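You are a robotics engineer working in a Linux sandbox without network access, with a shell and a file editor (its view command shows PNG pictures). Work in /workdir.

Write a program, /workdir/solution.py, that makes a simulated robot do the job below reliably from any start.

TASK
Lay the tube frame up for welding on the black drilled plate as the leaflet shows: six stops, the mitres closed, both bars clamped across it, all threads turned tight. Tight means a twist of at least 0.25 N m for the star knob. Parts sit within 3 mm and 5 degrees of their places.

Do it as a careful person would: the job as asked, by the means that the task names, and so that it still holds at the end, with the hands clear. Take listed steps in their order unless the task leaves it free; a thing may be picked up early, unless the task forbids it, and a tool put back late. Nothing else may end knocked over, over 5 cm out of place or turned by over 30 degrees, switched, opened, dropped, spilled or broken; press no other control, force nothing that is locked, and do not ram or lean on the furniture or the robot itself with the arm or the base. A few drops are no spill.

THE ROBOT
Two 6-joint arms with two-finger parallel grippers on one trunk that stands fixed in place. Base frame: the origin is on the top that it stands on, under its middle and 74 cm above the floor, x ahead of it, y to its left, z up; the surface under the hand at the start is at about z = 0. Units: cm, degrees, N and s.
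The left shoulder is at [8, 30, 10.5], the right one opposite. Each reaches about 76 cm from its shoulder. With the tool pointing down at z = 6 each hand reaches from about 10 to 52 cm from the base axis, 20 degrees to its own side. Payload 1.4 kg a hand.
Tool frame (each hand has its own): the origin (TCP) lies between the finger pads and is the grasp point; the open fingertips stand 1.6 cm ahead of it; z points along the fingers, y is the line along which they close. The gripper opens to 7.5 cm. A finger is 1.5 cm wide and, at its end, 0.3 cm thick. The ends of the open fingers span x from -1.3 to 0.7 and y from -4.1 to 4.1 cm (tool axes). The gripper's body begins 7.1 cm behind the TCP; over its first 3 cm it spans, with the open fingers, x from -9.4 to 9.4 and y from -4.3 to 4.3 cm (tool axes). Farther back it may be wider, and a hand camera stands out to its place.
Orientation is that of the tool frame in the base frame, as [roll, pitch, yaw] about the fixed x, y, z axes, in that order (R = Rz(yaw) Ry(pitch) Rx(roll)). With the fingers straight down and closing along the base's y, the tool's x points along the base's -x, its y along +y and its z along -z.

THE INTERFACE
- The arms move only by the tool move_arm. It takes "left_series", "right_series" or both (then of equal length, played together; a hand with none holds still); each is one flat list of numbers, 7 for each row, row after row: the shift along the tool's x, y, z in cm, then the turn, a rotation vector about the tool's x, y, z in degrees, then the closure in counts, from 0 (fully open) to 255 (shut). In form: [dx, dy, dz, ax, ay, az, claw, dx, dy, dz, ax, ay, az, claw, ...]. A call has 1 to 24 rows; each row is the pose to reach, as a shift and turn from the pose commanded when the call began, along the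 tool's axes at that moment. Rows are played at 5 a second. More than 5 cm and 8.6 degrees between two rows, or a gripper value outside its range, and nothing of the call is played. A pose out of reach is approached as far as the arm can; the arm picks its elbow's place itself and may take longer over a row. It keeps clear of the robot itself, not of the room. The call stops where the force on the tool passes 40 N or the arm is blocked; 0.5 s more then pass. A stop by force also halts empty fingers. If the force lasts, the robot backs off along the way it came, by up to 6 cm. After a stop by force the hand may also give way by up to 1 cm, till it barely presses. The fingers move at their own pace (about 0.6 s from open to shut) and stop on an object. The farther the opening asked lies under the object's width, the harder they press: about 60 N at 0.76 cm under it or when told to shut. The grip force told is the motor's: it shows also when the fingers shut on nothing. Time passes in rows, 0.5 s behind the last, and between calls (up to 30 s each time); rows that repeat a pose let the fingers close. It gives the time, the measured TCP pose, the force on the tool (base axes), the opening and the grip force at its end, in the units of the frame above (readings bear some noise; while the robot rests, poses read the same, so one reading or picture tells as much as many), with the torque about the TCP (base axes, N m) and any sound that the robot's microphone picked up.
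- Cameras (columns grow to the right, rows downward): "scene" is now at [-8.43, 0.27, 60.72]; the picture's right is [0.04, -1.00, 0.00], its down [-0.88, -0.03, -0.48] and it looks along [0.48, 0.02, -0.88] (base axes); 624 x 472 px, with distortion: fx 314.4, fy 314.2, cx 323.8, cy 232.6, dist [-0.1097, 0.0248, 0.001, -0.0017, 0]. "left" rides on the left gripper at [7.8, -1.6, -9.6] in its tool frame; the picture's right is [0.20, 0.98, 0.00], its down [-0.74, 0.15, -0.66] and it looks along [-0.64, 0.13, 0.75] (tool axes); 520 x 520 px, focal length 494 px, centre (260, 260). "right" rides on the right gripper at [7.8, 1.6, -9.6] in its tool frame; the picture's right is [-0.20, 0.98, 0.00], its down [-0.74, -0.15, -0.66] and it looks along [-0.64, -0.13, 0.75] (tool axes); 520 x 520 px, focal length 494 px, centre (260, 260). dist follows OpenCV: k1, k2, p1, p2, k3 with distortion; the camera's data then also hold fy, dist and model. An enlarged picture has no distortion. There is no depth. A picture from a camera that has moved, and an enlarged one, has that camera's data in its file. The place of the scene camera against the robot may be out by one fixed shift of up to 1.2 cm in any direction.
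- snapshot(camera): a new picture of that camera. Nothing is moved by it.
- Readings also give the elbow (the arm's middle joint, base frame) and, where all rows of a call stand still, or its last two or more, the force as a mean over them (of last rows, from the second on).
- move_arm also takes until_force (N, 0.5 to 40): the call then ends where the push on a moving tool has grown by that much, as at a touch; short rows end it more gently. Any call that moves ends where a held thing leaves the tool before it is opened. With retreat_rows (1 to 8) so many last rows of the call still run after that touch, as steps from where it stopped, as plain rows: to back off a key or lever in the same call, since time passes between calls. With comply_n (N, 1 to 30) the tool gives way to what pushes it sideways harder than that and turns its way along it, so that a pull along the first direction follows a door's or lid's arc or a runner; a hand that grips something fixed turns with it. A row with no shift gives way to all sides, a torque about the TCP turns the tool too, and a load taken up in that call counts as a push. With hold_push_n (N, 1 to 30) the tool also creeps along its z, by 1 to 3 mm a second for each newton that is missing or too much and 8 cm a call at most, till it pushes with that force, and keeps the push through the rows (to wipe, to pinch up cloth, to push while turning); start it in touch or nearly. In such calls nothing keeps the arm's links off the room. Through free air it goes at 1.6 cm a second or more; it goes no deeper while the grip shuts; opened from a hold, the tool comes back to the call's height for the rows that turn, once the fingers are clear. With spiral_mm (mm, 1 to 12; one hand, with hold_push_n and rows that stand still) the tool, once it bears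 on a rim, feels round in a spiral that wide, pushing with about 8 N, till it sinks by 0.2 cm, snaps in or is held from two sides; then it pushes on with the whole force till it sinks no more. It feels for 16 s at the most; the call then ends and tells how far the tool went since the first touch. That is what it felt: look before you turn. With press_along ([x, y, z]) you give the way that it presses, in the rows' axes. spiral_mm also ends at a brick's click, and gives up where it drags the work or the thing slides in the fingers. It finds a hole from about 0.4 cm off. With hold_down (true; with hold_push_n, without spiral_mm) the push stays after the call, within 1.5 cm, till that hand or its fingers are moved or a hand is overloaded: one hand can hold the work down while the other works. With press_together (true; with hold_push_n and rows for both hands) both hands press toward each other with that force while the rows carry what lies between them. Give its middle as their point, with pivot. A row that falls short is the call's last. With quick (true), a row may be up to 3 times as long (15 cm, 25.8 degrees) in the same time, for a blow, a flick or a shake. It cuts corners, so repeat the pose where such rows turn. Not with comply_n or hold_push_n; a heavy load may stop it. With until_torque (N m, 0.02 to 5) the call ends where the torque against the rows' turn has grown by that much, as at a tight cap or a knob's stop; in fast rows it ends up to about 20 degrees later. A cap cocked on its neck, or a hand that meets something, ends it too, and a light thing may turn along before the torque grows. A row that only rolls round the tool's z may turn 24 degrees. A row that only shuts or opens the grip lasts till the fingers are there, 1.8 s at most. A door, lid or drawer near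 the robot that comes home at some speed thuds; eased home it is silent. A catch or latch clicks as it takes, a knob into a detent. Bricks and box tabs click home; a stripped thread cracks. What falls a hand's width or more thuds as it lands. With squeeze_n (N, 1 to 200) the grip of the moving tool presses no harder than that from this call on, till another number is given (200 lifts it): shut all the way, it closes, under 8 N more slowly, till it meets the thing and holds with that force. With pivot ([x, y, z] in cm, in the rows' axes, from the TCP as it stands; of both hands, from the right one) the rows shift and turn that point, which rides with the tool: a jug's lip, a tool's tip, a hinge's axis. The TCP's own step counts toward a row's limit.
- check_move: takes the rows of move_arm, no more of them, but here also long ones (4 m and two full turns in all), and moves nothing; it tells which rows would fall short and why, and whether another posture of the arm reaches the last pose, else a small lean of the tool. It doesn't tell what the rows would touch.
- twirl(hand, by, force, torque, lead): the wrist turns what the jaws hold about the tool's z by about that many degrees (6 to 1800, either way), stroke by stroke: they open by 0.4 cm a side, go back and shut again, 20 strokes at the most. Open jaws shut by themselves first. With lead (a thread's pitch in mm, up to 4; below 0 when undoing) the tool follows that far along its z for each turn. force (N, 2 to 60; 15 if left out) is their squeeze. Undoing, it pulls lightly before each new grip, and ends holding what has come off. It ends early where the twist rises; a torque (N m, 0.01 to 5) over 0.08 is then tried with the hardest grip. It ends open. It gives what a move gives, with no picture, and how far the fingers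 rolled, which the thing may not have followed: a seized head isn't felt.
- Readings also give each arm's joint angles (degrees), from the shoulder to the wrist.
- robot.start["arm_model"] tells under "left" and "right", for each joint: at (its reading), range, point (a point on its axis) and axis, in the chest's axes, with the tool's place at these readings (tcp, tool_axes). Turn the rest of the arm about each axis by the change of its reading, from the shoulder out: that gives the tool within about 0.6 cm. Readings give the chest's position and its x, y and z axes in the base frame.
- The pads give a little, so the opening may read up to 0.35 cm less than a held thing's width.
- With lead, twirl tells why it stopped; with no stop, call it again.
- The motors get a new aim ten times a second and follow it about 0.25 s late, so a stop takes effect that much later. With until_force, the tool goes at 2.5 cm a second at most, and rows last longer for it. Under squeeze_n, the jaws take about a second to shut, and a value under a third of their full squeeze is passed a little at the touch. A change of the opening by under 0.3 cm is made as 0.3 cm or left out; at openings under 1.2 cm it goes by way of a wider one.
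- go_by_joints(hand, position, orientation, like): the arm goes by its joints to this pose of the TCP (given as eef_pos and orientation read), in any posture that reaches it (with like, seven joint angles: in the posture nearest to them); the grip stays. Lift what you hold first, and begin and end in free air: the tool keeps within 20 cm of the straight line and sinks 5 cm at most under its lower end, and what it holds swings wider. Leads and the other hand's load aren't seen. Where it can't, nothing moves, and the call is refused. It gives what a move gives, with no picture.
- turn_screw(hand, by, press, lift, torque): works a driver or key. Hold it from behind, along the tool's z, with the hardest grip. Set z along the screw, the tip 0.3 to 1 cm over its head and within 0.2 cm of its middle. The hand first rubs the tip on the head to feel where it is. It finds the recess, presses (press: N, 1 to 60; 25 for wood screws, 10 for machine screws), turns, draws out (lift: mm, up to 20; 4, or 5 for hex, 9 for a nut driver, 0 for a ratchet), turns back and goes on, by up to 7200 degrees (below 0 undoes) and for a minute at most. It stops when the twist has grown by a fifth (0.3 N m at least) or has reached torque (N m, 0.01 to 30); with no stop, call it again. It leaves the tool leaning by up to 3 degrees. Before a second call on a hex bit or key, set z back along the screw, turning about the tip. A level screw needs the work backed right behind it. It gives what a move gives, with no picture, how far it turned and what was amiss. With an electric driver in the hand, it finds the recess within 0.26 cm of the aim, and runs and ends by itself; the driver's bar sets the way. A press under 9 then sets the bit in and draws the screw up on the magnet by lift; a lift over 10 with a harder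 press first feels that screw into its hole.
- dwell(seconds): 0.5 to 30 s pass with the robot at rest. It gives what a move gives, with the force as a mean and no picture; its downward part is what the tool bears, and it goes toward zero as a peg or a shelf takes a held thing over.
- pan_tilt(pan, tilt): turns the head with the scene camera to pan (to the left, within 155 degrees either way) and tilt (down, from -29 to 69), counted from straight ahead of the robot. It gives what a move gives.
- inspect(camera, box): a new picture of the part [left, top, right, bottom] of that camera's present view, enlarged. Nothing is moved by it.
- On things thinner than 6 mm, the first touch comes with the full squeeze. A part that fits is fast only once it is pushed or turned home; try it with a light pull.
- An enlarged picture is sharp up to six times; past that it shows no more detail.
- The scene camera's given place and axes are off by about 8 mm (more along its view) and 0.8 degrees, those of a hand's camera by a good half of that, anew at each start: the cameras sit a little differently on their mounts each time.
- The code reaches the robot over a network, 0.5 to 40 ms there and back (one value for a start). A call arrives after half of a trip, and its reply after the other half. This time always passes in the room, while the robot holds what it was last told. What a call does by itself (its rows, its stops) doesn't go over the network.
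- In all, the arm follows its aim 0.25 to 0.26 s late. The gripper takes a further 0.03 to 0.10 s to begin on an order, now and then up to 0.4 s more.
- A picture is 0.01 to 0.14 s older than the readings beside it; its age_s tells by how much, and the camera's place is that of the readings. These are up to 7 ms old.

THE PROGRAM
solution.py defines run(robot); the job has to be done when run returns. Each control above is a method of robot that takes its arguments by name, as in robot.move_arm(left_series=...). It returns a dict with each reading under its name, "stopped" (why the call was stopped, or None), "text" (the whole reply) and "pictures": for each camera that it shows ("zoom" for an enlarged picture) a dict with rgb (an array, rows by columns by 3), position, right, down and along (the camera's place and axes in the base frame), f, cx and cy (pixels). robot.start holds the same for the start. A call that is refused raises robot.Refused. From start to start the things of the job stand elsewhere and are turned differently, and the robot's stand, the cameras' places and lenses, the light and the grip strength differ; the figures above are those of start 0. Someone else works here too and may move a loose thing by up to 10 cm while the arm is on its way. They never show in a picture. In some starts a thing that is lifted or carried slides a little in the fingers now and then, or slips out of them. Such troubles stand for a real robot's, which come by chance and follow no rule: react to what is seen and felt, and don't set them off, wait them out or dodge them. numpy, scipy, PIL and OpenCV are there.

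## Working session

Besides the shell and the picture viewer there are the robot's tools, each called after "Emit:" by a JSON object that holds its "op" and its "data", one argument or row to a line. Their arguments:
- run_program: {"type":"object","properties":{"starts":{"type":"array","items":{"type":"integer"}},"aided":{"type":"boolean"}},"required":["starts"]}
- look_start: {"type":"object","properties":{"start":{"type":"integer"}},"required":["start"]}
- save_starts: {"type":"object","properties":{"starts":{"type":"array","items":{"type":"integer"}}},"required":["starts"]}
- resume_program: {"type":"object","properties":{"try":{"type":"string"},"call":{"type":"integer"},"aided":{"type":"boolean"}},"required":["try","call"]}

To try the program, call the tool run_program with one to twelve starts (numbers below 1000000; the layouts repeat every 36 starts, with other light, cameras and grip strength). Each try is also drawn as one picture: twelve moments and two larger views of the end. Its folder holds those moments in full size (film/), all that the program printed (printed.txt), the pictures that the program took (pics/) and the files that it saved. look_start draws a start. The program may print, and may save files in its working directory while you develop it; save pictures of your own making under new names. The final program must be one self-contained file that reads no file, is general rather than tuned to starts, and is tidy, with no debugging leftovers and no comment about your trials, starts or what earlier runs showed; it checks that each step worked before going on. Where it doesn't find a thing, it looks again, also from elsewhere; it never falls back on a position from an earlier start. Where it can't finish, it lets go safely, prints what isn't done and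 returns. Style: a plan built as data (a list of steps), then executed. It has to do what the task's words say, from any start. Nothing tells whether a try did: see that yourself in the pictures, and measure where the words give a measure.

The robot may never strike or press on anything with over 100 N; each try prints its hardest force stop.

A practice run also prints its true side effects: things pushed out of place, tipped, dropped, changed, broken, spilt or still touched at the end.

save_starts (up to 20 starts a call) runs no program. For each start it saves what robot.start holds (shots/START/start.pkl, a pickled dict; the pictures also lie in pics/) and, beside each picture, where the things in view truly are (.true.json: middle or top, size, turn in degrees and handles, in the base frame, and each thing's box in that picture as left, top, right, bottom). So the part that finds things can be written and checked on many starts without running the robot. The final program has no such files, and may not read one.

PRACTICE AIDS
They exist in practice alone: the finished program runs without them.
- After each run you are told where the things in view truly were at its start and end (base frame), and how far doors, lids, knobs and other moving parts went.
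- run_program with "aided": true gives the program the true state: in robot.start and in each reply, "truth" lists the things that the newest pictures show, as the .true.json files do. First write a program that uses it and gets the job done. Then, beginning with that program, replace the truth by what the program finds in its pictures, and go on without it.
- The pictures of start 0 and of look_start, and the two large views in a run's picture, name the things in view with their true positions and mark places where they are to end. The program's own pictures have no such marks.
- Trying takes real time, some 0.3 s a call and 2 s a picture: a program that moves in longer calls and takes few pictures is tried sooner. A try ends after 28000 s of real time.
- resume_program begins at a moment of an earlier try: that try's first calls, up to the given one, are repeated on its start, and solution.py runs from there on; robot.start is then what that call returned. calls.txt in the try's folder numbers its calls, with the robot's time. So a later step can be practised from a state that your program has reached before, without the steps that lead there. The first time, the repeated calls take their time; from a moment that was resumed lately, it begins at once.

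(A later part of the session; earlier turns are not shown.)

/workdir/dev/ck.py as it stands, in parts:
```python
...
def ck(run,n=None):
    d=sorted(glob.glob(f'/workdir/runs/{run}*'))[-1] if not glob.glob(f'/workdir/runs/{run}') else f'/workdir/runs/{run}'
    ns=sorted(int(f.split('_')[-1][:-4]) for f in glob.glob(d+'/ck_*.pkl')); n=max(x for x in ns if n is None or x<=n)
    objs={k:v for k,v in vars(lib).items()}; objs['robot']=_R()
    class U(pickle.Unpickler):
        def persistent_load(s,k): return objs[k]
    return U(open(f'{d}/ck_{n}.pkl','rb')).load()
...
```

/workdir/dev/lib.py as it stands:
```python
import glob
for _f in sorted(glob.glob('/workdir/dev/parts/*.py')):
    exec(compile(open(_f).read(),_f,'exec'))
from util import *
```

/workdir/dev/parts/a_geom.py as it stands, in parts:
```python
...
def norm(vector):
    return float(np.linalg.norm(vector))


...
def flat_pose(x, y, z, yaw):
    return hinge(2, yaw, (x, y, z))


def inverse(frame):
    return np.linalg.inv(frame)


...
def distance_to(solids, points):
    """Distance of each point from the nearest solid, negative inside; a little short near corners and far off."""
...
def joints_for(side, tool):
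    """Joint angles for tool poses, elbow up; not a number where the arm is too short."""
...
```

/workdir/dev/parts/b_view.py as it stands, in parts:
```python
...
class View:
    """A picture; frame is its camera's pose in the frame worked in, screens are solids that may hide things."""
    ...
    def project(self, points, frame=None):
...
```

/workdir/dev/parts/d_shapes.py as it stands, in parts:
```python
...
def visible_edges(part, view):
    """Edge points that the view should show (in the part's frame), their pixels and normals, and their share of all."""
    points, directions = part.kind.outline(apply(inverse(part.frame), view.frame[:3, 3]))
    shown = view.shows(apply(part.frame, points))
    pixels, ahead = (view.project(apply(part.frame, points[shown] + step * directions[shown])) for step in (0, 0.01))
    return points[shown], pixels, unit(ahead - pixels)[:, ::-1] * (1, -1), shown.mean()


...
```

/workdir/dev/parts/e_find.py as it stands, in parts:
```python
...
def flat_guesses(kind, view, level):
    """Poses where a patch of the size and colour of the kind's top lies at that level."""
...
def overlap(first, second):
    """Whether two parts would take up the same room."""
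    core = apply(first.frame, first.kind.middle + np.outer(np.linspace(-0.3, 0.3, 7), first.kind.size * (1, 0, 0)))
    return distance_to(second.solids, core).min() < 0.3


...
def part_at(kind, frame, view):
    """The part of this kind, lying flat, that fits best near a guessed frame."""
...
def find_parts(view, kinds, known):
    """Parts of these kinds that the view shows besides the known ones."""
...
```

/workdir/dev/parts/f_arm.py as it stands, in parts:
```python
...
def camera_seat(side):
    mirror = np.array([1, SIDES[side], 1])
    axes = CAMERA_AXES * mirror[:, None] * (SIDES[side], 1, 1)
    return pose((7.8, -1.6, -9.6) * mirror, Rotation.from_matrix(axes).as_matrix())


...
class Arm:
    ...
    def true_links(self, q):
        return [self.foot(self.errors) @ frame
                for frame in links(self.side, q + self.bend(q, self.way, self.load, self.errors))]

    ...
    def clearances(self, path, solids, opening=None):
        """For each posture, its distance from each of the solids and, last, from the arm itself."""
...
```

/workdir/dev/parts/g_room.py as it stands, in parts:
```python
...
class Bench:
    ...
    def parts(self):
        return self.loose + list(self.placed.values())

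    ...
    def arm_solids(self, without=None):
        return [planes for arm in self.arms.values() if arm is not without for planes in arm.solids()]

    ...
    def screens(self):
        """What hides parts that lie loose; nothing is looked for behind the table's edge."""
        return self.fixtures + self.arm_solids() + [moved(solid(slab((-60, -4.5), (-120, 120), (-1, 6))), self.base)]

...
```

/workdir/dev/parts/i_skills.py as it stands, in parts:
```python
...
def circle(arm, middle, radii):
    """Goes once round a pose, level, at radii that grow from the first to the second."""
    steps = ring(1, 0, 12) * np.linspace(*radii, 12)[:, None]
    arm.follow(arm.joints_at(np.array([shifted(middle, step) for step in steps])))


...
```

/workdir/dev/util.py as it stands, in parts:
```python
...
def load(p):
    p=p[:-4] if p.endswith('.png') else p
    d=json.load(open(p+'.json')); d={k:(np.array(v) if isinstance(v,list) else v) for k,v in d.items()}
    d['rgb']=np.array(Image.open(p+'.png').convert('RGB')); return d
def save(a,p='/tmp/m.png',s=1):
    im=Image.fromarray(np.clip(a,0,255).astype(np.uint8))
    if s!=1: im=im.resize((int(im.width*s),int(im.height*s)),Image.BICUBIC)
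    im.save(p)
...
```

```bash
cd /workdir/dev; grep -l "was blocked" ../runs/*/trace.txt; cat ck.py; cat > /tmp/a.py <<'E'
import sys; sys.path.insert(0,'/workdir/dev')
from ck import *
from util import *
import json
from PIL import Image
P=np.array([25.6,-38.5,2.0]); out=[]
for f in sorted(glob.glob('/workdir/runs/041_start17/pics/*_[lr]*.json')):
    j=json.load(open(f)); d=P-j['position']; z=d@j['along']
    if z<=0: continue
    u,v=j['cx']+j['f']*(d@j['right'])/z,j['cy']+j['f']*(d@j['down'])/z
    if 20<u<500 and 20<v<480: out.append((f.split('/')[-1][:-5],round(u),round(v),round(z),np.round(j['position']).tolist()))
print(len(out),out[:60]); print(len(glob.glob('/workdir/runs/041_start17/pics/*.json')))
E
OMP_NUM_THREADS=1 python3 /tmp/a.py; grep -n "search\|STEP" ../runs/041_start17/trace.txt | head -50 | cut -c1-100
```

```text
../runs/034_start25/trace.txt
../runs/041_start19/trace.txt
from lib import *
import lib,sys
sys.modules.setdefault('__main__')
class _R:
    class Refused(Exception): pass
    n=0
def trace(*a): pass
def checkpoint(*a): pass
lib.trace=trace; lib.checkpoint=checkpoint
def ck(run,n=None):
    d=sorted(glob.glob(f'/workdir/runs/{run}*'))[-1] if not glob.glob(f'/workdir/runs/{run}') else f'/workdir/runs/{run}'
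    ns=sorted(int(f.split('_')[-1][:-4]) for f in glob.glob(d+'/ck_*.pkl')); n=max(x for x in ns if n is None or x<=n)
    objs={k:v for k,v in vars(lib).items()}; objs['robot']=_R()
    class U(pickle.Unpickler):
        def persistent_load(s,k): return objs[k]
    return U(open(f'{d}/ck_{n}.pkl','rb')).load()
def bench(s):
    objs={k:v for k,v in vars(lib).items()}; objs['robot']=_R()
    class U(pickle.Unpickler):
        def persistent_load(s,k): return objs[k]
    return U(open(f'/workdir/dev/b/{s}.pkl','rb')).load()
64 [('044_left', 170, 166, 33, [22.0, -9.0, 19.0]), ('051_left', 196, 278, 62, [48.0, 16.0, 24.0]), ('060_left', 466, 304, 45, [30.0, 2.0, 29.0]), ('062_left', 324, 224, 59, [42.0, 15.0, 22.0]), ('084_right', 123, 257, 31, [25.0, -24.0, 30.0]), ('092_right', 302, 250, 27, [36.0, -24.0, 22.0]), ('098_right', 32, 209, 23, [23.0, -30.0, 26.0]), ('1014_left', 374, 257, 40, [19.0, -0.0, 16.0]), ('1021_right', 450, 204, 30, [7.0, -57.0, 20.0]), ('1050_right', 172, 436, 43, [3.0, -9.0, 30.0]), ('1052_right', 341, 173, 28, [9.0, -54.0, 20.0]), ('1093_left', 425, 180, 35, [27.0, -11.0, 27.0]), ('1101_right', 88, 45, 27, [22.0, -30.0, 32.0]), ('111_right', 335, 161, 26, [16.0, -56.0, 20.0]), ('1121_right', 318, 192, 31, [11.0, -55.0, 25.0]), ('1128_left', 351, 286, 47, [24.0, 5.0, 23.0]), ('1132_left', 186, 466, 60, [46.0, 20.0, 23.0]), ('1180_left', 237, 309, 54, [8.0, 11.0, 18.0]), ('1198_right', 378, 366, 35, [7.0, -52.0, 31.0]), ('1214_left', 266, 425, 62, [45.0, 21.0, 21.0]), ('1267_left', 117, 450, 52, [46.0, 10.0, 24.0]), ('1269_left', 329, 341, 47, [12.0, 5.0, 19.0]), ('127_left', 341, 310, 46, [19.0, 4.0, 20.0]), ('1280_right', 441, 59, 23, [18.0, -53.0, 23.0]), ('1291_right', 289, 132, 26, [25.0, -29.0, 27.0]), ('1298_left', 197, 346, 66, [56.0, 20.0,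 18.0]), ('129_left', 245, 403, 75, [27.0, 36.0, 26.0]), ('1382_left', 130, 465, 54, [47.0, 13.0, 25.0]), ('1384_left', 446, 193, 31, [16.0, -10.0, 18.0]), ('1391_right', 433, 123, 25, [9.0, -47.0, 22.0]), ('1413_left', 364, 319, 51, [14.0, 6.0, 27.0]), ('1415_left', 121, 365, 56, [52.0, 11.0, 20.0]), ('1435_right', 295, 230, 29, [8.0, -55.0, 19.0]), ('1474_left', 435, 229, 42, [28.0, -4.0, 29.0]), ('1483_right', 326, 140, 24, [9.0, -47.0, 19.0]), ('150_left', 264, 434, 64, [19.0, 26.0, 20.0]), ('1512_left', 163, 424, 64, [46.0, 24.0, 23.0]), ('1561_left', 496, 103, 38, [29.0, -6.0, 31.0]), ('1563_left', 156, 426, 75, [23.0, 39.0, 21.0]), ('1569_right', 72, 218, 30, [32.0, -26.0, 31.0]), ('1598_left', 355, 342, 62, [26.0, 24.0, 17.0]), ('1600_left', 265, 400, 66, [47.0, 23.0, 22.0]), ('1602_left', 282, 233, 34, [14.0, -11.0, 19.0]), ('167_right', 285, 137, 26, [15.0, -30.0, 25.0]), ('213_right', 121, 98, 20, [33.0, -30.0, 21.0]), ('217_right', 75, 202, 15, [33.0, -30.0, 14.0]), ('264_left', 46, 172, 31, [5.0, -14.0, 16.0]), ('331_left', 111, 20, 42, [47.0, 4.0, 10.0]), ('333_left', 111, 58, 42, [47.0, 4.0, 6.0]), ('490_left', 385, 472, 45, [16.0, 8.0, 17.0]), ('683_right', 461, 376, 27, [2.0, -43.0, 19.0]), ('729_right', 20, 164, 29, [31.0, -17.0, 26.0]), ('735_right', 471, 80, 20, [15.0, -53.0, 18.0]), ('751_left', 319, 463, 56, [45.0, 9.0, 34.0]), ('768_right', 174, 168, 28, [35.0, -27.0, 27.0]), ('827_right', 351, 134, 25, [12.0, -43.0, 24.0]), ('842_right', 71, 134, 27, [41.0, -26.0, 24.0]), ('851_left', 262, 351, 52, [19.0, 9.0, 23.0]), ('872_left', 424, 354, 63, [36.0, 25.0, 22.0]), ('915_left', 149, 383, 61, [54.0, 16.0, 20.0])]
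672
4:[12] STEP 0 look over the bench 0.00 0.00
8:[31] STEP 1 learn the left arm's errors 35.70 46.60
9:[55] STEP 2 learn the right arm's errors 129.30 46.60
10:[81] STEP 3 find what the head does not see 143.80 199.10
11:[84] search right [16.59  0.23  0.  ] {'star knob': 1}
12:[87] search right [-32.8  -43.64   0.  ] {'star knob': 1}
13:[90] search right [  4.74 -12.55   0.  ] {'star knob': 1}
14:[93] search right [-17.02  50.85   0.  ] {'star knob': 1}
15:[95] search right [ 9.6 29.9  0. ] {'star knob': 1}
16:[103] search left [-16.97 -20.69   0.  ] {'star knob': 1}
17:[105] search left [-2.01 12.53  0.  ] {'star knob': 1}
18:[111] search right [ 34.36 -50.8    0.  ] {'star knob': 1}
19:[113] search right [10.6  -8.11  0.  ] {'star knob': 1}
20:[115] search right [ -6.9  -54.17   0.  ] {'star knob': 1}
21:[121] search left [26.19 49.1   0.  ] {'star knob': 1}
22:[123] search left [-15.62  14.23   0.  ] {'star knob': 1}
23:[129] search right [ 36.49 -37.79   0.  ] {'star knob': 1}
24:[131] search right [-32.34 -52.8    0.  ] {'star knob': 1}
25:[134] search right [-41.33  30.15   0.  ] {'star knob': 1}
26:[137] search right [ -3.35 -28.31  -0.  ] {'star knob': 1}
27:[137] STEP 4 set the six stops 334.50 366.60
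124:[298] STEP 5 lay the long tubes 686.70 638.80
190:[390] STEP 6 true up the long tubes 702.20 795.40
191:[390] STEP 7 lay the short tubes 702.20 795.40
208:[430] STEP 6 true up the long tubes 843.50 830.90
209:[430] STEP 7 lay the short tubes 843.50 830.90
288:[555] STEP 8 close the mitres 1026.20 1082.50
313:[594] STEP 9 check the frame 1026.20 1137.20
324:[606] STEP 10 lay the bars across 1026.20 1137.20
361:[654] STEP 11 square the bars 1026.20 1203.50
362:[654] STEP 12 start the star knobs 1026.20 1203.50
377:[680] search right [15.91  7.94  0.  ] {'star knob': 1}
378:[682] search right [ 22.62 -14.01   0.  ] {'star knob': 1}
379:[685] search right [-23.87 -45.03   0.  ] {'star knob': 1}
380:[688] search right [-31.05  49.34   0.  ] {'star knob': 1}
381:[695] search left [-24.68  -7.72   0.  ] {'star knob': 1}
382:[698] search left [5.61 1.14 0.  ] {'star knob': 1}
383:[700] search left [ 1.9  19.05  0.  ] {'star knob': 1}
384:[702] search left [26.39 45.54  0.  ] {'star knob': 1}
385:[705] search left [-34.37 -30.84   0.  ] {'star knob': 1}
386:[712] search right [ 37.75 -47.86   0.  ] {'star knob': 1}
387:[714] search right [ -8.65 -28.29   0.  ] {'star knob': 1}
388:[717] search right [ 0.92 62.13  0.  ] {'star knob': 1}
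389:[719] search right [-30.72  18.91   0.  ] {'star knob': 1}
390:[722] search right [  4.26 -55.34   0.  ] {'star knob': 1}
391:[724] search right [-37.38 -55.84   0.  ] {'star knob': 1}
392:[726] search right [10.24 -0.96  0.  ] {'star knob': 1}
410:[758] STEP 11 square the bars 1391.30 1407.50
411:[758] STEP 12 start the star knobs 1391.30 1407.50
412:[763] search left [ 9.01 11.    0.  ] {'star knob': 1}
```

```bash
cd /workdir/dev; cat > /tmp/b.py <<'E'
import sys; sys.path.insert(0,'/workdir/dev')
from ck import *
np.set_printoptions(precision=1,suppress=True,linewidth=200)
b=ck('041_start12',44); a=b.arms['left']; print(b.base[:3,3],a.q)
solids=b.solids()+b.arm_solids(a)+[TABLE,CLUTTER,WALL,*NEXT_TABLES]
for q in (a.q,a.parked,[0,-7,55,78,0,0],[45,-7,55,78,0,0],[90,-7,55,78,0,0],[120,-7,55,78,0,0],[146,8,52,60,0,0],[146,8,30,60,0,0],[90,-20,60,60,0,0]):
    c=a.clearances(np.array([q],float),solids)[0]; print(q,c.min(),c.argmin(),len(c),c[-6:],a.true_links(np.array(q,float))[-1][:3,3])
E
OMP_NUM_THREADS=1 python3 /tmp/b.py
```

```text
[-35.4  28.9   0. ] [-0.5 22.4 68.1 85.8 -0.3  0.4]
[-0.5 22.4 68.1 85.8 -0.3  0.4] 8.60608959197998 36 41 [14.1  8.6 24.5 99.  10.3  8.8] [ 4.1 58.5 15.8]
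[146.  40.  30.  60.   0.   0.] 3.608989715576172 39 41 [18.3 12.8 75.6 99.   3.6 19.5] [-75.4  90.   24.5]
[0, -7, 55, 78, 0, 0] 10.692413330078125 39 41 [23.2 17.7 39.3 99.  10.7 12.1] [ 0.4 58.9 39.2]
[45, -7, 55, 78, 0, 0] 7.197898864746094 39 41 [23.2 17.7 44.3 99.   7.2 12.1] [-8.3 80.  39.2]
[90, -7, 55, 78, 0, 0] 7.197898864746094 39 41 [23.2 17.7 65.2 99.   7.2 12.1] [-29.4  88.8  39.2]
[120, -7, 55, 78, 0, 0] 7.197898864746094 39 41 [23.2 17.7 63.2 99.   7.2 12.1] [-44.3  84.8  39.2]
[146, 8, 52, 60, 0, 0] 6.8748931884765625 39 41 [23.1 17.6 67.9 99.   6.9 17.7] [-64.7  82.8  37.2]
[146, 8, 30, 60, 0, 0] 6.886878967285156 39 41 [23.1 17.6 66.2 99.   6.9 19.5] [-62.2  81.1  51.2]
[90, -20, 60, 60, 0, 0] 11.177940368652344 39 41 [21.8 16.3 65.2 99.  11.2 17. ] [-29.4  86.1  48.8]
```

```bash
cd /workdir/dev; python3 - <<'E'
from PIL import Image
ims=[Image.open(f'/workdir/runs/041_start17/pics/{n}.png').convert('RGB') for n in ('092_right','111_right','1021_right','1121_right','1435_right','1391_right')]
m=Image.new('RGB',(1560,1040))
for k,i in enumerate(ims): m.paste(i,(k%3*520,k//3*520))
m.save('/tmp/m.png')
E
cat parts/d_shapes.py; sed -n 1,152p parts/b_view.py
```

```text
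# ---------------------------------------------------------------- the parts
# A part's frame has its origin under its middle; tubes and bars run along x, a tube's long side faces -y.


class Kind:
    """A shape made of outlines stacked along z, with the colour that gives it away."""

    def __init__(self, name, outlines, tiers, mass, likeness, coloured, marked=()):
        self.name, self.mass, self.likeness = name, mass, likeness
        outlines = np.array(outlines, float)
        self.size = np.ptp(outlines, axis=(0, 1))
        self.middle = Z * self.size[2] / 2
        self.oblong = self.size[0] > 1.3 * self.size[1]
        self.tiers = [solid(outlines[first:last + 1]) for first, last in tiers]
        following = np.roll(outlines, -1, 1)
        faces = unit(np.cross(following[:-1] - outlines[:-1], outlines[1:] - outlines[:-1]))
        faces = np.concatenate([[0 * faces[0] - Z], faces, [0 * faces[0] + Z]])
        edges, paint = [], []
        for level, corner in np.ndindex(outlines.shape[:2]):
            start = outlines[level, corner]
            lines = [(following[level, corner], faces[level, corner], faces[level + 1, corner], level in marked)]
            if level + 1 < len(outlines):
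                lines.append((outlines[level + 1, corner], faces[level + 1, corner - 1], faces[level + 1, corner], False))
            for end, one, other, always in lines:
                count = int(np.clip(round(norm(end - start) / 0.3), 1, 32))
                edges += [[*start + (end - start) * (k + 0.5) / count, *unit(end - start), *one, *other, always]
                          for k in range(count)]
            if level + 1 in coloured:
                other = outlines[level + 1, corner] if level + 1 < len(outlines) else start * (0.95, 0, 1)
                along = following[level, corner] - start
                count = max(1, round(norm(along) / 0.8))
                paint += [[*(start + other) / 2 + along * (k + 0.5) / count, *faces[level + 1, corner]] for k in range(count)]
        self.edges, self.paint = np.array(edges), np.array(paint)
        self.skin = self.edges[np.unique((self.edges[:, :3] / 0.8).round(), axis=0, return_index=True)[1], :3]

    def outline(self, eye):
        """Points and directions of the edges that show from the eye, in the part's frame."""
        sight = unit(eye - self.edges[:, :3])
        one, other = ((sight * self.edges[:, k:k + 3]).sum(1) for k in (6, 9))
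        shown = (one * other < 0) | (self.edges[:, 12] > 0) & (np.maximum(one, other) > 0.05)
        edges = self.edges[shown & (np.abs((sight * self.edges[:, 3:6]).sum(1)) < 0.97)]
        edges = edges[~screened(self.tiers, edges[:, :3], eye, -0.08)]
        return edges[:, :3], edges[:, 3:6]

    def painted(self, eye):
        """Points of the telling colour that face the eye."""
        return self.paint[(unit(eye - self.paint[:, :3]) * self.paint[:, 3:]).sum(1) > 0.25, :3]


def tints(colours, table):
    """Logarithms of red over green, green over blue and brightness, each against the table's."""
    red, green, blue = np.moveaxis(np.log((colours + 4) / (table + 4)), -1, 0)
    return red - green, green - blue, (red + green + blue) / 3


def red_likeness(colours, table):
    warm, yellow, _ = tints(colours, table)
    return ramp(warm, 0.15, 0.55) * ramp(yellow - 0.4 * warm, 0.1, -0.1)


def orange_likeness(colours, table):
    warm, yellow, _ = tints(colours, table)
    return ramp(warm, 0.1, 0.25) * ramp(yellow - 0.1 * warm, -0.2, -0.05)


def black_likeness(colours, table):
    warm, yellow, light = tints(colours, table)
    return ramp(light, -0.35, -0.8) * ramp(np.abs(warm + yellow + 0.3), 0.6, 0.35)


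def steel_likeness(colours, table):
    warm, yellow, light = tints(colours, table)
    grey = ramp(warm + yellow, -0.04, -0.13) * ramp(warm + yellow, -0.7, -0.55) * ramp(light, -0.85, -0.6)
    return np.maximum(grey, ramp(reduce(np.minimum, np.moveaxis(colours, -1, 0)), 215, 235))


def blue_likeness(colours, table):
    warm, yellow, _ = tints(colours, table)
    return ramp(warm + yellow, -0.55, -0.75)


def tube_outlines(length):
    half = length / 2
    return [[(-half, -1.25, z), (half, -1.25, z), (half - 2.5, 1.25, z), (2.5 - half, 1.25, z)] for z in (0, 2.5)]


def box_outlines(length, width, height):
    return [[(x * length / 2, y * width / 2, z) for x, y in ((-1, -1), (1, -1), (1, 1), (-1, 1))] for z in (0, height)]


def knob_outlines():
    lobes = np.cos(7 * np.arange(56) * 2 * np.pi / 56)[:, None]
    return [ring(radius, z, 56) * (1 + depth * lobes * (1, 1, 0))
            for radius, depth, z in ((1.05, 0, 0), (1.05, 0, 1.5), (1.84, 0.085, 1.55), (1.84, 0.085, 2.75), (1.6, 0.085, 3))]


PIN_SHANK = 2.2
PIN_PROFILE = ((0.66, 0), (0.78, 0.12), (0.78, 2.18), (1.2, 2.2), (1.2, 4.2), (1.2, 4.8), (1.2, 5.15), (0.95, 5.4))
PIN = Kind("stop pin", [ring(radius, z, 28) for radius, z in PIN_PROFILE], ((0, 2), (3, 7)), 0.14,
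           red_likeness, coloured=(5,), marked=(4, 5, 7))
LONG_TUBE = Kind("long tube", tube_outlines(27.4), ((0, 1),), 0.37, steel_likeness, (2,), (1,))
SHORT_TUBE = Kind("short tube", tube_outlines(17.4), ((0, 1),), 0.22, steel_likeness, (2,), (1,))
BAR = Kind("clamp bar", box_outlines(16.8, 2.6, 1.4), ((0, 1),), 0.2, orange_likeness, (2,), (1,))
BLOCK = Kind("blue block", box_outlines(15, 9.4, 2.7), ((0, 1),), 0, blue_likeness, (2,), (1,))
KNOB = Kind("star knob", knob_outlines(), ((0, 1), (2, 4)), 0.03, black_likeness, coloured=(5,))
BAR_HOLE = ring(0.55, 1.4, 24)
BAR.edges = np.vstack([BAR.edges, np.hstack([BAR_HOLE, unit(np.cross(Z, BAR_HOLE)), np.tile([*Z, *Z, 1], (24, 1))])])
KIT = {PIN: 6, LONG_TUBE: 2, SHORT_TUBE: 2, BAR: 2, KNOB: 2}


@dataclass(eq=False)
class Part:
    kind: Kind
    frame: np.ndarray
    support: float = 0.0
    colour: float = 0.0
    seen: float = 0.0
    ends: float = 1.0

    @property
    def middle(self):
        return apply(self.frame, self.kind.middle)

    @property
    def solids(self):
        return [moved(tier, self.frame) for tier in self.kind.tiers]

    @property
    def tilt(self):
        return angle_between(self.frame[:3, 2], Z)

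    @property
    def merit(self):
        return self.support * min(1.0, self.colour + 0.2) * self.seen ** 0.2 * (0.5 + 0.5 * self.ends)


def spins_of(part):
    """The part as it is, and a star knob also turned by a third and two thirds of a lobe."""
    return [Part(part.kind, part.frame @ hinge(2, spin)) for spin in ((0, 17, 34) if part.kind is KNOB else (0,))]


def visible_edges(part, view):
    """Edge points that the view should show (in the part's frame), their pixels and normals, and their share of all."""
    points, directions = part.kind.outline(apply(inverse(part.frame), view.frame[:3, 3]))
    shown = view.shows(apply(part.frame, points))
    pixels, ahead = (view.project(apply(part.frame, points[shown] + step * directions[shown])) for step in (0, 0.01))
    return points[shown], pixels, unit(ahead - pixels)[:, ::-1] * (1, -1), shown.mean()


def visible_paint(part, view):
    points = apply(part.frame, part.kind.painted(apply(inverse(part.frame), view.frame[:3, 3])))
    return view.project(points[view.shows(points)])


def judge(part, views):
    """Notes how much of the part is in view, and how well its edges, its ends and its colour bear it out."""
    hits, places, colours, shares = [], [], [], []
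    for view in views:
        points, pixels, normals, share = visible_edges(part, view)
        shares.append(share)
        if len(pixels) > 8:
            scale = view.scale_at(part.middle)
            offset, found = find_edges(view.shade, pixels, normals, 2.0 + scale / 20, 0, 0.012)
            hits += list(found & (np.abs(offset) < 0.7 + scale / 24))
            places += list(np.where(np.abs(points[:, 1]) < 1.2, points[:, 0], 0))
            paint = visible_paint(part, view)
            colours += list(view.likeness(part.kind.likeness, paint)) if len(paint) else []
    part.support, part.colour, part.seen = np.mean(hits or 0), (sum(colours) + 0.25) / (len(colours) + 0.5), max(shares)
    if part.kind.oblong:
        ends = [np.array(hits)[sign * np.array(places) > 3] for sign in (-1, 1)]
        part.ends = np.mean([end.mean() if len(end) > 3 else 0.5 for end in ends])
    return part


def slide_part(part, view, window, normal=Z):
    """The part shifted, by up to window and square to normal, to where its edges and colour show best."""
    _, pixels, normals, _ = visible_edges(part, view)
    paint = visible_paint(part, view)
    if len(pixels) < 10:
        return part
    scale = view.scale_at(part.middle)
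    stride = max(1.0, scale / 12)
    steps = np.arange(-math.ceil(window * scale / stride), math.ceil(window * scale / stride) + 1) * stride
    shifts = np.stack(np.meshgrid(steps, steps), -1).reshape(-1, 2)
    keep = np.linspace(0, len(pixels) - 1, min(len(pixels), 70)).astype(int)
    spots, across = pixels[keep, None] + shifts, normals[keep, None] * stride * 0.8
    change = reduce(np.maximum, cv2.split(cv2.absdiff(sample(view.shade, spots + across), sample(view.shade, spots - across))))
    score = (change / (change + 0.1)).mean(0) - 0.03 * (shifts ** 2).sum(1) / steps[-1] ** 2
    if len(paint):
        score += 0.4 * view.likeness(part.kind.likeness, paint[::len(paint) // 16 + 1, None] + shifts).mean(0)
    top = apply(part.frame, Z * part.kind.size[2] * 0.8)
    eye, ray = view.frame[:3, 3], view.rays(view.project(top) + shifts[score.argmax()])
    return Part(part.kind, shifted(part.frame, eye + ray * ((top - eye) @ normal) / (ray @ normal) - top))


def fit_part(part, views, spread, pivot=None, reaches=(0.3, 0.15, 0.08)):
    """The part moved so that its edges fit; spread tells how far it may shift and turn in the pivot's axes."""
    pivot = pose(part.frame[:3, 3]) if pivot is None else pivot
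    step = np.zeros(6)
    for reach in reaches:
        trial, found = Part(part.kind, nudge_about(pivot, step) @ part.frame), []
        for view in views:
            points, pixels, normals, _ = visible_edges(trial, view)
            if len(points) > 8:
                offset, good = find_edges(view.shade, pixels, normals, max(2.0, reach * view.scale_at(trial.middle)), 0, 0.01)
                found.append((view, points[good], (pixels + normals * offset[:, None])[good], normals[good]))
        if not found:
            break

        def residual(value):
            frame = nudge_about(pivot, value) @ part.frame
            return np.concatenate([((view.project(apply(frame, points)) - target) * normals).sum(1)
                                   for view, points, target, normals in found])

        step, _ = solve(residual, step, spread, 0.3 + 4 * reach, 3)
    return judge(Part(part.kind, nudge_about(pivot, step) @ part.frame), views)

# ---------------------------------------------------------------- pictures


class View:
    """A picture; frame is its camera's pose in the frame worked in, screens are solids that may hide things."""

    def __init__(self, picture):
        self.rgb = np.asarray(picture["rgb"], np.uint8)
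        self.height, self.width = self.rgb.shape[:2]
        self.focal = np.array([picture["f"], picture.get("fy", picture["f"])], float)
        self.centre = np.array([picture["cx"], picture["cy"]], float) - 0.5
        self.lens = np.array(picture.get("dist", np.zeros(5)), float)
        axes = np.array([picture["right"], picture["down"], picture["along"]], float).T
        self.told = pose(picture["position"], Rotation.from_matrix(axes).as_matrix())
        self.frame = self.told
        self.screens = []

    @cached_property
    def colour(self):
        return cv2.GaussianBlur(self.rgb.astype(np.float32), (0, 0), 0.8)

    @cached_property
    def grey(self):
        return self.colour.mean(2)

    @cached_property
    def shade(self):
        return cv2.log(self.colour + 25)

    @cached_property
    def table(self):
        """A small picture of the colour that the bare table has, or would have, all over the view."""
        pixels = level_grid((0, 0), (self.width, self.height), 0, 100 / self.width)[..., :2].swapaxes(0, 1)
        points, colours = self.on_level(pixels, 0), sample(self.colour, pixels)
        red, green, blue = np.moveaxis(np.log(colours + 3), -1, 0)
        tan = (np.abs(points[..., :2]) < (34, 56)).all(-1) & ~on_plate(self.on_level(pixels, PLATE_TOP), 2)
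        tan &= (red - blue > 0.15) & (red - green < 0.3) & (red > 3.5)
        if tan.mean() < 0.02:
            return np.full_like(colours, (150, 130, 97))
        tan &= red - blue > np.median((red - blue)[tan]) - 0.1
        sums, counts = (cv2.GaussianBlur(np.float32(layer), (0, 0), 5) for layer in (colours * tan[..., None], tan))
        return (sums + 0.03 * np.median(colours[tan], 0)) / (counts[..., None] + 0.03)

    def likeness(self, measure, pixels):
        """How well the pixels agree with a colour, which is measured against the table's."""
        return measure(sample(self.colour, pixels), sample(self.table, pixels * 100 / self.width))

    def project(self, points, frame=None):
        frame = self.frame if frame is None else frame
        local = (np.asarray(points, float) - frame[:3, 3]) @ frame[:3, :3]
        flat = local[..., :2] / np.maximum(local[..., 2:], 1e-3)
        if self.lens.any():
            k1, k2, p1, p2, _ = self.lens
            x, y = flat[..., 0], flat[..., 1]
            r2 = np.minimum(x * x + y * y, 2.5)
            scale = 1 + k1 * r2 + k2 * r2 * r2
            flat = np.stack([x * scale + 2 * p1 * x * y + p2 * (r2 + 2 * x * x),
                             y * scale + 2 * p2 * x * y + p1 * (r2 + 2 * y * y)], -1)
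        return flat * self.focal + self.centre

    def rays(self, pixels):
        flat = (np.asarray(pixels, float) - self.centre) / self.focal
        if self.lens.any():
            flat = cv2.undistortPoints(flat.reshape(-1, 1, 2), np.eye(3), self.lens).reshape(flat.shape)
        return unit(np.concatenate([flat, np.ones_like(flat[..., :1])], -1) @ self.frame[:3, :3].T)

    def on_level(self, pixels, z):
        """Where the pixels' rays meet the height z."""
        rays, eye = self.rays(pixels), self.frame[:3, 3]
        return eye + rays * (z - eye[2]) / np.minimum(rays[..., 2:], -1e-3)

    def holds(self, pixels, border=2):
        return ((pixels >= border) & (pixels < (self.width - border, self.height - border))).all(-1)

    def shows(self, points, border=3):
        ahead = (points - self.frame[:3, 3]) @ self.frame[:3, 2] > 2
        return ahead & self.holds(self.project(points), border) & ~screened(self.screens, points, self.frame[:3, 3], 0.15)

    def scale_at(self, point):
        """Pixels to the centimetre."""
        return self.focal[0] / max((point - self.frame[:3, 3]) @ self.frame[:3, 2], 1.0)


def stitch(wide, tiles, zoom):
    """One large picture, along the wide picture's axes, from enlarged ones of the same camera, lit like it."""
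    focal, low = wide.focal[0] * zoom, np.array([-1.25, -0.85])
    size = tuple(int(2 * focal * -edge) for edge in low)
    canvas = np.full(size[::-1] + (3,), 255, np.uint8)
    lens = np.array([[focal, 0, -low[0] * focal], [0, focal, -low[1] * focal], [0, 0, 1]])
    for tile in tiles:
        own = np.array([[tile.focal[0], 0, tile.centre[0]], [0, tile.focal[1], tile.centre[1]], [0, 0, 1]])
        warp = lens @ wide.told[:3, :3].T @ tile.told[:3, :3] @ np.linalg.inv(own)
        inside = cv2.warpPerspective(np.full(tile.rgb.shape[:2], 255, np.uint8), warp, size) == 255
        pixels = level_grid((0, 0), (tile.width, tile.height), 0, 1 / 12)[..., :2].reshape(-1, 2)
        same = wide.project(tile.frame[:3, 3] + tile.rays(pixels), tile.frame @ inverse(tile.told) @ wide.told)
        gain = np.median((sample(wide.colour, same) + 1) / (sample(tile.colour, pixels) + 1), 0)
        canvas[inside] = cv2.warpPerspective(np.clip(tile.rgb * gain, 0, 255), warp, size)[inside]
    right, down, along, position = wide.told[:3].T
    return View(dict(rgb=canvas, f=focal, cx=lens[0, 2] + 0.5, cy=lens[1, 2] + 0.5,
                     right=right, down=down, along=along, position=position))


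def ramp(values, low, high):
    return np.clip((values - low) / (high - low), 0, 1)


def sample(image, pixels):
    pixels = np.clip(np.asarray(pixels, np.float32), -9999, 9999)
    shape = pixels.shape[:-1]
    rows = pixels.reshape(shape[0], -1, 2)
    values = cv2.remap(image, rows, None, cv2.INTER_LINEAR, borderMode=cv2.BORDER_REPLICATE)
    return values.reshape(shape + image.shape[2:])


def level_grid(low, high, z, density):
    xs, ys = (np.arange(low[k], high[k], 1 / density) for k in range(2))
    return np.stack(np.broadcast_arrays(xs[:, None], ys[None, :], float(z)), -1)


def disc(radius):
    span = np.arange(-math.ceil(radius), math.ceil(radius) + 1)
    return np.clip(radius + 0.5 - np.hypot(span[:, None], span[None, :]), 0, 1).astype(np.float32)


def find_edges(image, pixels, normals, reach, rising=0, floor=1.0):
    """Offset along each normal of the best edge within reach, and whether there is one.

    rising: 1 where the picture must grow along the normal, -1 where it must fall, 0 for any change.
    """
    steps = np.arange(-reach - 1.0, reach + 1.01, 0.5)
    profile = sample(image, pixels[:, None] + normals[:, None] * steps[:, None])
    slope = (profile[:, 4:] - profile[:, :-4]) / 2
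    if slope.ndim == 3:
        slope = np.linalg.norm(slope, axis=2) / math.sqrt(slope.shape[2])
    else:
        rising = np.broadcast_to(rising, len(pixels))[:, None]
        slope = np.where(rising == 0, np.abs(slope), slope * rising)
    steps = steps[2:-2]
    peak = (slope[:, 1:-1] >= slope[:, :-2]) & (slope[:, 1:-1] > slope[:, 2:])
    best = (peak * slope[:, 1:-1] * (1 - 0.5 * (steps[1:-1] / reach) ** 2)).argmax(1) + 1
    row = np.arange(len(pixels))
    before, top, after = slope[row, best - 1], slope[row, best], slope[row, best + 1]
    offset = steps[best] + 0.25 * np.clip((before - after) / np.minimum(before - 2 * top + after, -1e-6), -2, 2)
    return offset, peak[row, best - 1] & (top > floor)


def normals_of(pixels, ahead, inside):
    """Unit normals of an outline at pixels, which runs on toward ahead; they point away from inside."""
    normals = unit(ahead - pixels)[:, ::-1] * (1, -1)
    return normals * np.sign(((pixels - inside) * normals).sum(1, keepdims=True) + 1e-9)
```

View /tmp/m.png

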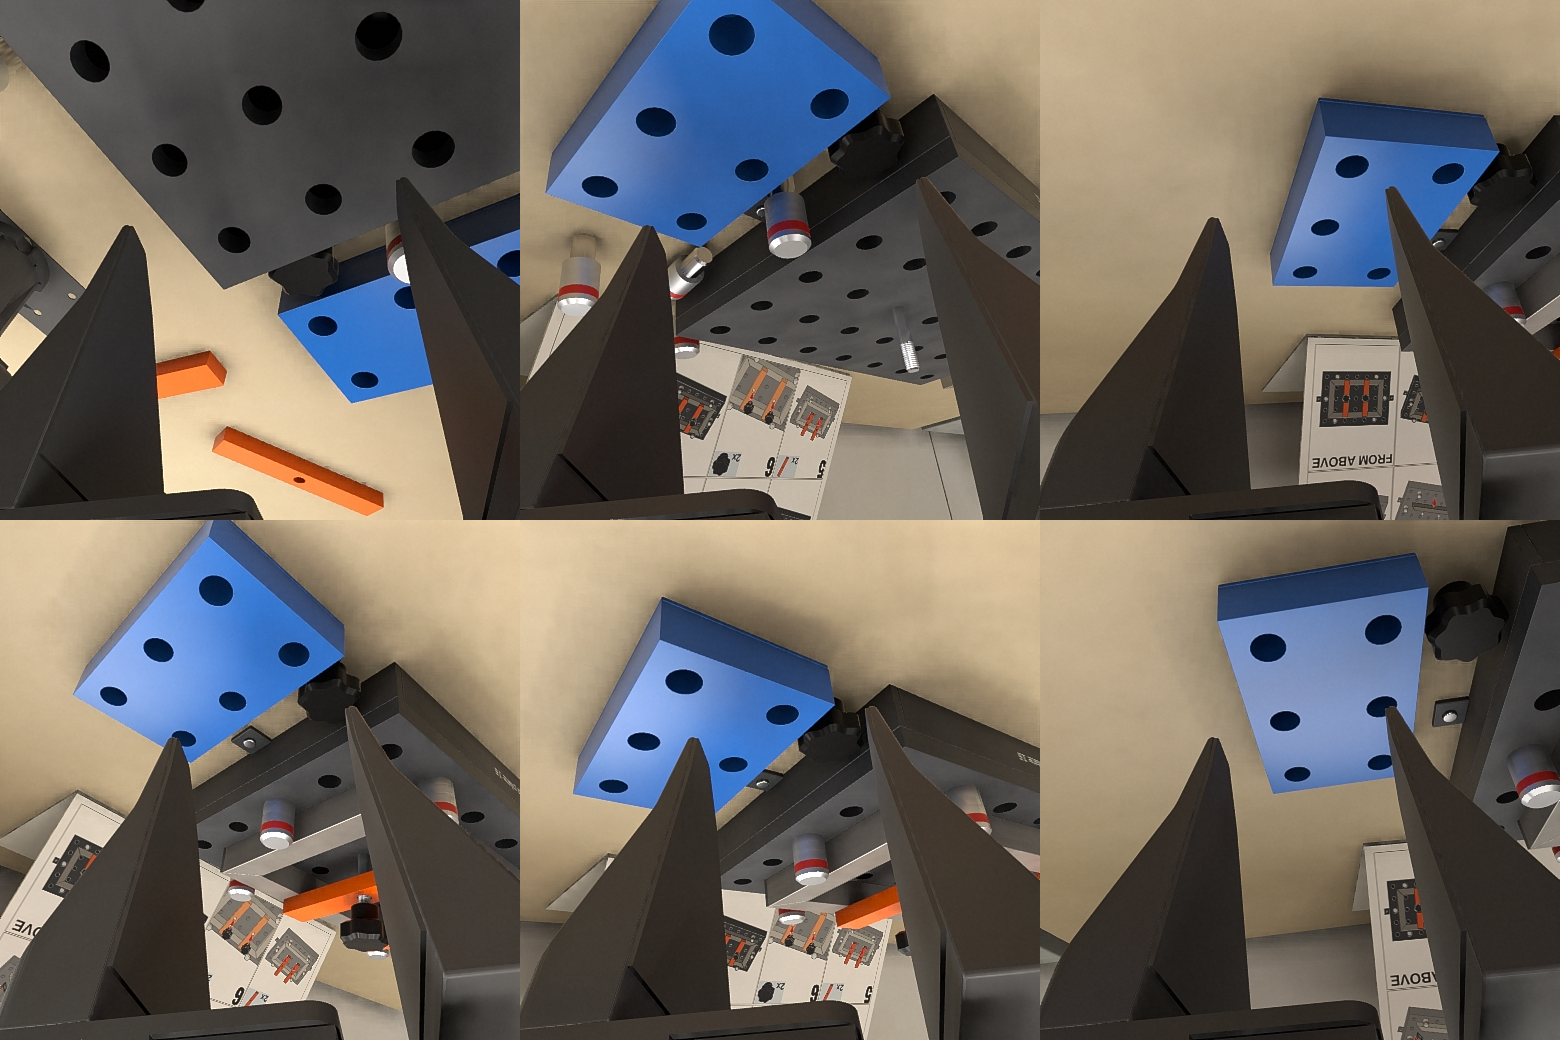

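```bash
cd /workdir/dev; cat lib.py; cat util.py | head -40; cat > srch3.py <<'E'
import sys; sys.path.insert(0,'/workdir/dev')
from ck import *
from util import *
import json,time
from PIL import Image
np.set_printoptions(precision=2,suppress=True,linewidth=200)
def hand_view(run,name,b):
    side=name.split('_')[1]; a=b.arms[side]; j=json.load(open(f'/workdir/runs/{run}/pics/{name}.json')); j['rgb']=np.array(Image.open(f'/workdir/runs/{run}/pics/{name}.png').convert('RGB'))
    v=View(j); a.q=joints_for(side,v.told@inverse(camera_seat(side))); a.way=np.zeros(6); a.held=None; a.opening=7.5; v.frame=a.camera
    v.screens=b.screens()+b.solids()+a.solids()[:2]; return v
if __name__=='__main__':
    run='041_start17'; ims=[]
    for n in ('084_right','092_right','111_right','1021_right','1052_right','1121_right','1198_right','1291_right','1435_right','1391_right','1483_right','827_right'):
        b=ck(run,81 if int(n.split('_')[0])<130 else 760); b.loose=[p for p in b.loose if p.kind is not KNOB]
        for a in b.arms.values(): a.q=a.parked
        v=hand_view(run,n,b); P=np.array([25.6-34.5,-38.5+19,0])
        g=[f[:2,3] for f in flat_guesses(KNOB,v,0.0)[::3] if norm(f[:3,3]-P)<3]
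        p=max((part_at(KNOB,flat_pose(*P,s),v) for s in (0,17,34)),key=lambda p:p.merit)
        F=find_parts(v,[KNOB],b.parts())
        print(n,'guess',g,'fit',p.frame[:2,3]-P[:2],f'm{p.merit:.2f} s{p.support:.2f} c{p.colour:.2f} v{p.seen:.2f}','found',[(f.frame[:3,3].round(1).tolist(),round(f.merit,2)) for f in F],'dist',distance_to(b.screens(),p.middle),[q.kind.name for q in b.parts() if overlap(p,q) or overlap(q,p)])
        c=v.project(p.middle); z=3; M=np.array([[z,0,200-z*c[0]],[0,z,200-z*c[1]]]); im=cv2.warpAffine(v.rgb,M,(400,400),flags=cv2.INTER_CUBIC); im=(255*(im/255)**0.6).astype(np.uint8)
        for x in visible_edges(p,v)[1]*z+M[:,2]: cv2.circle(im,(int(x[0]),int(x[1])),1,(0,255,0),-1)
        ims.append(im)
    Image.fromarray(np.vstack([np.hstack(ims[k:k+4]) for k in (0,4,8)])).save('/tmp/m.png')
E
OMP_NUM_THREADS=1 python3 srch3.py
```

```text
import glob
for _f in sorted(glob.glob('/workdir/dev/parts/*.py')):
    exec(compile(open(_f).read(),_f,'exec'))
from util import *
import numpy as np, json, cv2, pickle, glob
from PIL import Image
np.set_printoptions(precision=3,suppress=True,linewidth=170)
def load(p):
    p=p[:-4] if p.endswith('.png') else p
    d=json.load(open(p+'.json')); d={k:(np.array(v) if isinstance(v,list) else v) for k,v in d.items()}
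    d['rgb']=np.array(Image.open(p+'.png').convert('RGB')); return d
def save(a,p='/tmp/m.png',s=1):
    im=Image.fromarray(np.clip(a,0,255).astype(np.uint8))
    if s!=1: im=im.resize((int(im.width*s),int(im.height*s)),Image.BICUBIC)
    im.save(p)
def tile(ims,cols):
    h=max(i.shape[0] for i in ims);w=max(i.shape[1] for i in ims)
    M=np.zeros((h*((len(ims)+cols-1)//cols),w*cols,3),np.uint8)
    for k,i in enumerate(ims):
        if i.ndim==2:i=np.dstack([i]*3)
        M[h*(k//cols):h*(k//cols)+i.shape[0],w*(k%cols):w*(k%cols)+i.shape[1]]=np.clip(i,0,255)
    return M
def gridview(v,frame,half,z,den=60,gamma=0.7):
    import lib
    g=lib.level_grid((-half[0],-half[1]),half,z,den); im=lib.sample(v.rgb.astype(np.float32),v.project(lib.apply(frame,g)))
    im=(255*(im/255)**gamma).astype(np.uint8).copy()
    for x in np.arange(-int(half[0]),half[0],0.5):
        for y in np.arange(-int(half[1]),half[1],0.5):
            cv2.circle(im,(int((y+half[1])*den),int((x+half[0])*den)),2 if (x%1==0 and y%1==0) else 1,(0,255,0) if x==0 or y==0 else (0,0,255),-1)
    return im
def overlay(part,v,size=260,half=None,draw=True,g=0.8):
    import lib
    s=v.scale_at(part.middle); h=half or max(part.kind.size)*0.62+0.3; z=size/(2*h*s); c=v.project(part.middle)
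    M=np.array([[z,0,size/2-z*c[0]],[0,z,size/2-z*c[1]]]); im=cv2.warpAffine(v.rgb,M,(size,size),flags=cv2.INTER_CUBIC); im=(255*(im/255)**g).astype(np.uint8)
    if draw:
        _,px,n,_=lib.visible_edges(part,v)
        for p in px*z+M[:,2]: cv2.circle(im,(int(p[0]*16),int(p[1]*16)),10,(0,255,0),-1,cv2.LINE_AA,4)
        cv2.putText(im,f'{part.support:.2f} {part.colour:.2f} {part.seen:.2f}',(3,14),0,0.45,(255,255,0),1)
    return im
def plot(series,w=520,h=260,title='',lines=True):
    im=np.full((h,w,3),255,np.uint8); xs=np.concatenate([np.asarray(s[0],float) for s in series]); ys=np.concatenate([np.asarray(s[1],float) for s in series])
    x0,x1,y0,y1=xs.min(),xs.max()+1e-9,ys.min(),ys.max()+1e-9
    f=lambda x,y:(int(10+(x-x0)/(x1-x0)*(w-20)),int(h-10-(y-y0)/(y1-y0)*(h-30)))
    cv2.line(im,f(x0,0),f(x1,0),(200,200,200)); cv2.line(im,f(0,y0),f(0,y1),(200,200,200))
084_right guess [] fit [0. 0.] m0.00 s0.00 c0.50 v0.00 found [] dist 2.0 []
092_right guess [] fit [0. 0.] m0.00 s0.00 c0.50 v0.00 found [] dist 2.0 []
111_right guess [] fit [0. 0.] m0.00 s0.00 c0.50 v0.00 found [] dist 2.0 []
1021_right guess [] fit [0. 0.] m0.00 s0.00 c0.50 v0.00 found [] dist 2.0 []
1052_right guess [] fit [0. 0.] m0.00 s0.00 c0.50 v0.00 found [] dist 2.0 []
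1121_right guess [] fit [0. 0.] m0.00 s0.00 c0.50 v0.00 found [] dist 2.0 []
1198_right guess [] fit [0. 0.] m0.00 s0.00 c0.50 v0.00 found [] dist 2.0 []
1291_right guess [] fit [0. 0.] m0.00 s0.00 c0.50 v0.00 found [] dist 2.0 []
1435_right guess [] fit [0. 0.] m0.00 s0.00 c0.50 v0.00 found [] dist 2.0 []
1391_right guess [] fit [0. 0.] m0.00 s0.00 c0.50 v0.00 found [] dist 2.0 []
1483_right guess [] fit [0. 0.] m0.00 s0.00 c0.50 v0.00 found [] dist 2.0 []
827_right guess [] fit [0. 0.] m0.00 s0.00 c0.50 v0.00 found [] dist 2.0 []
```

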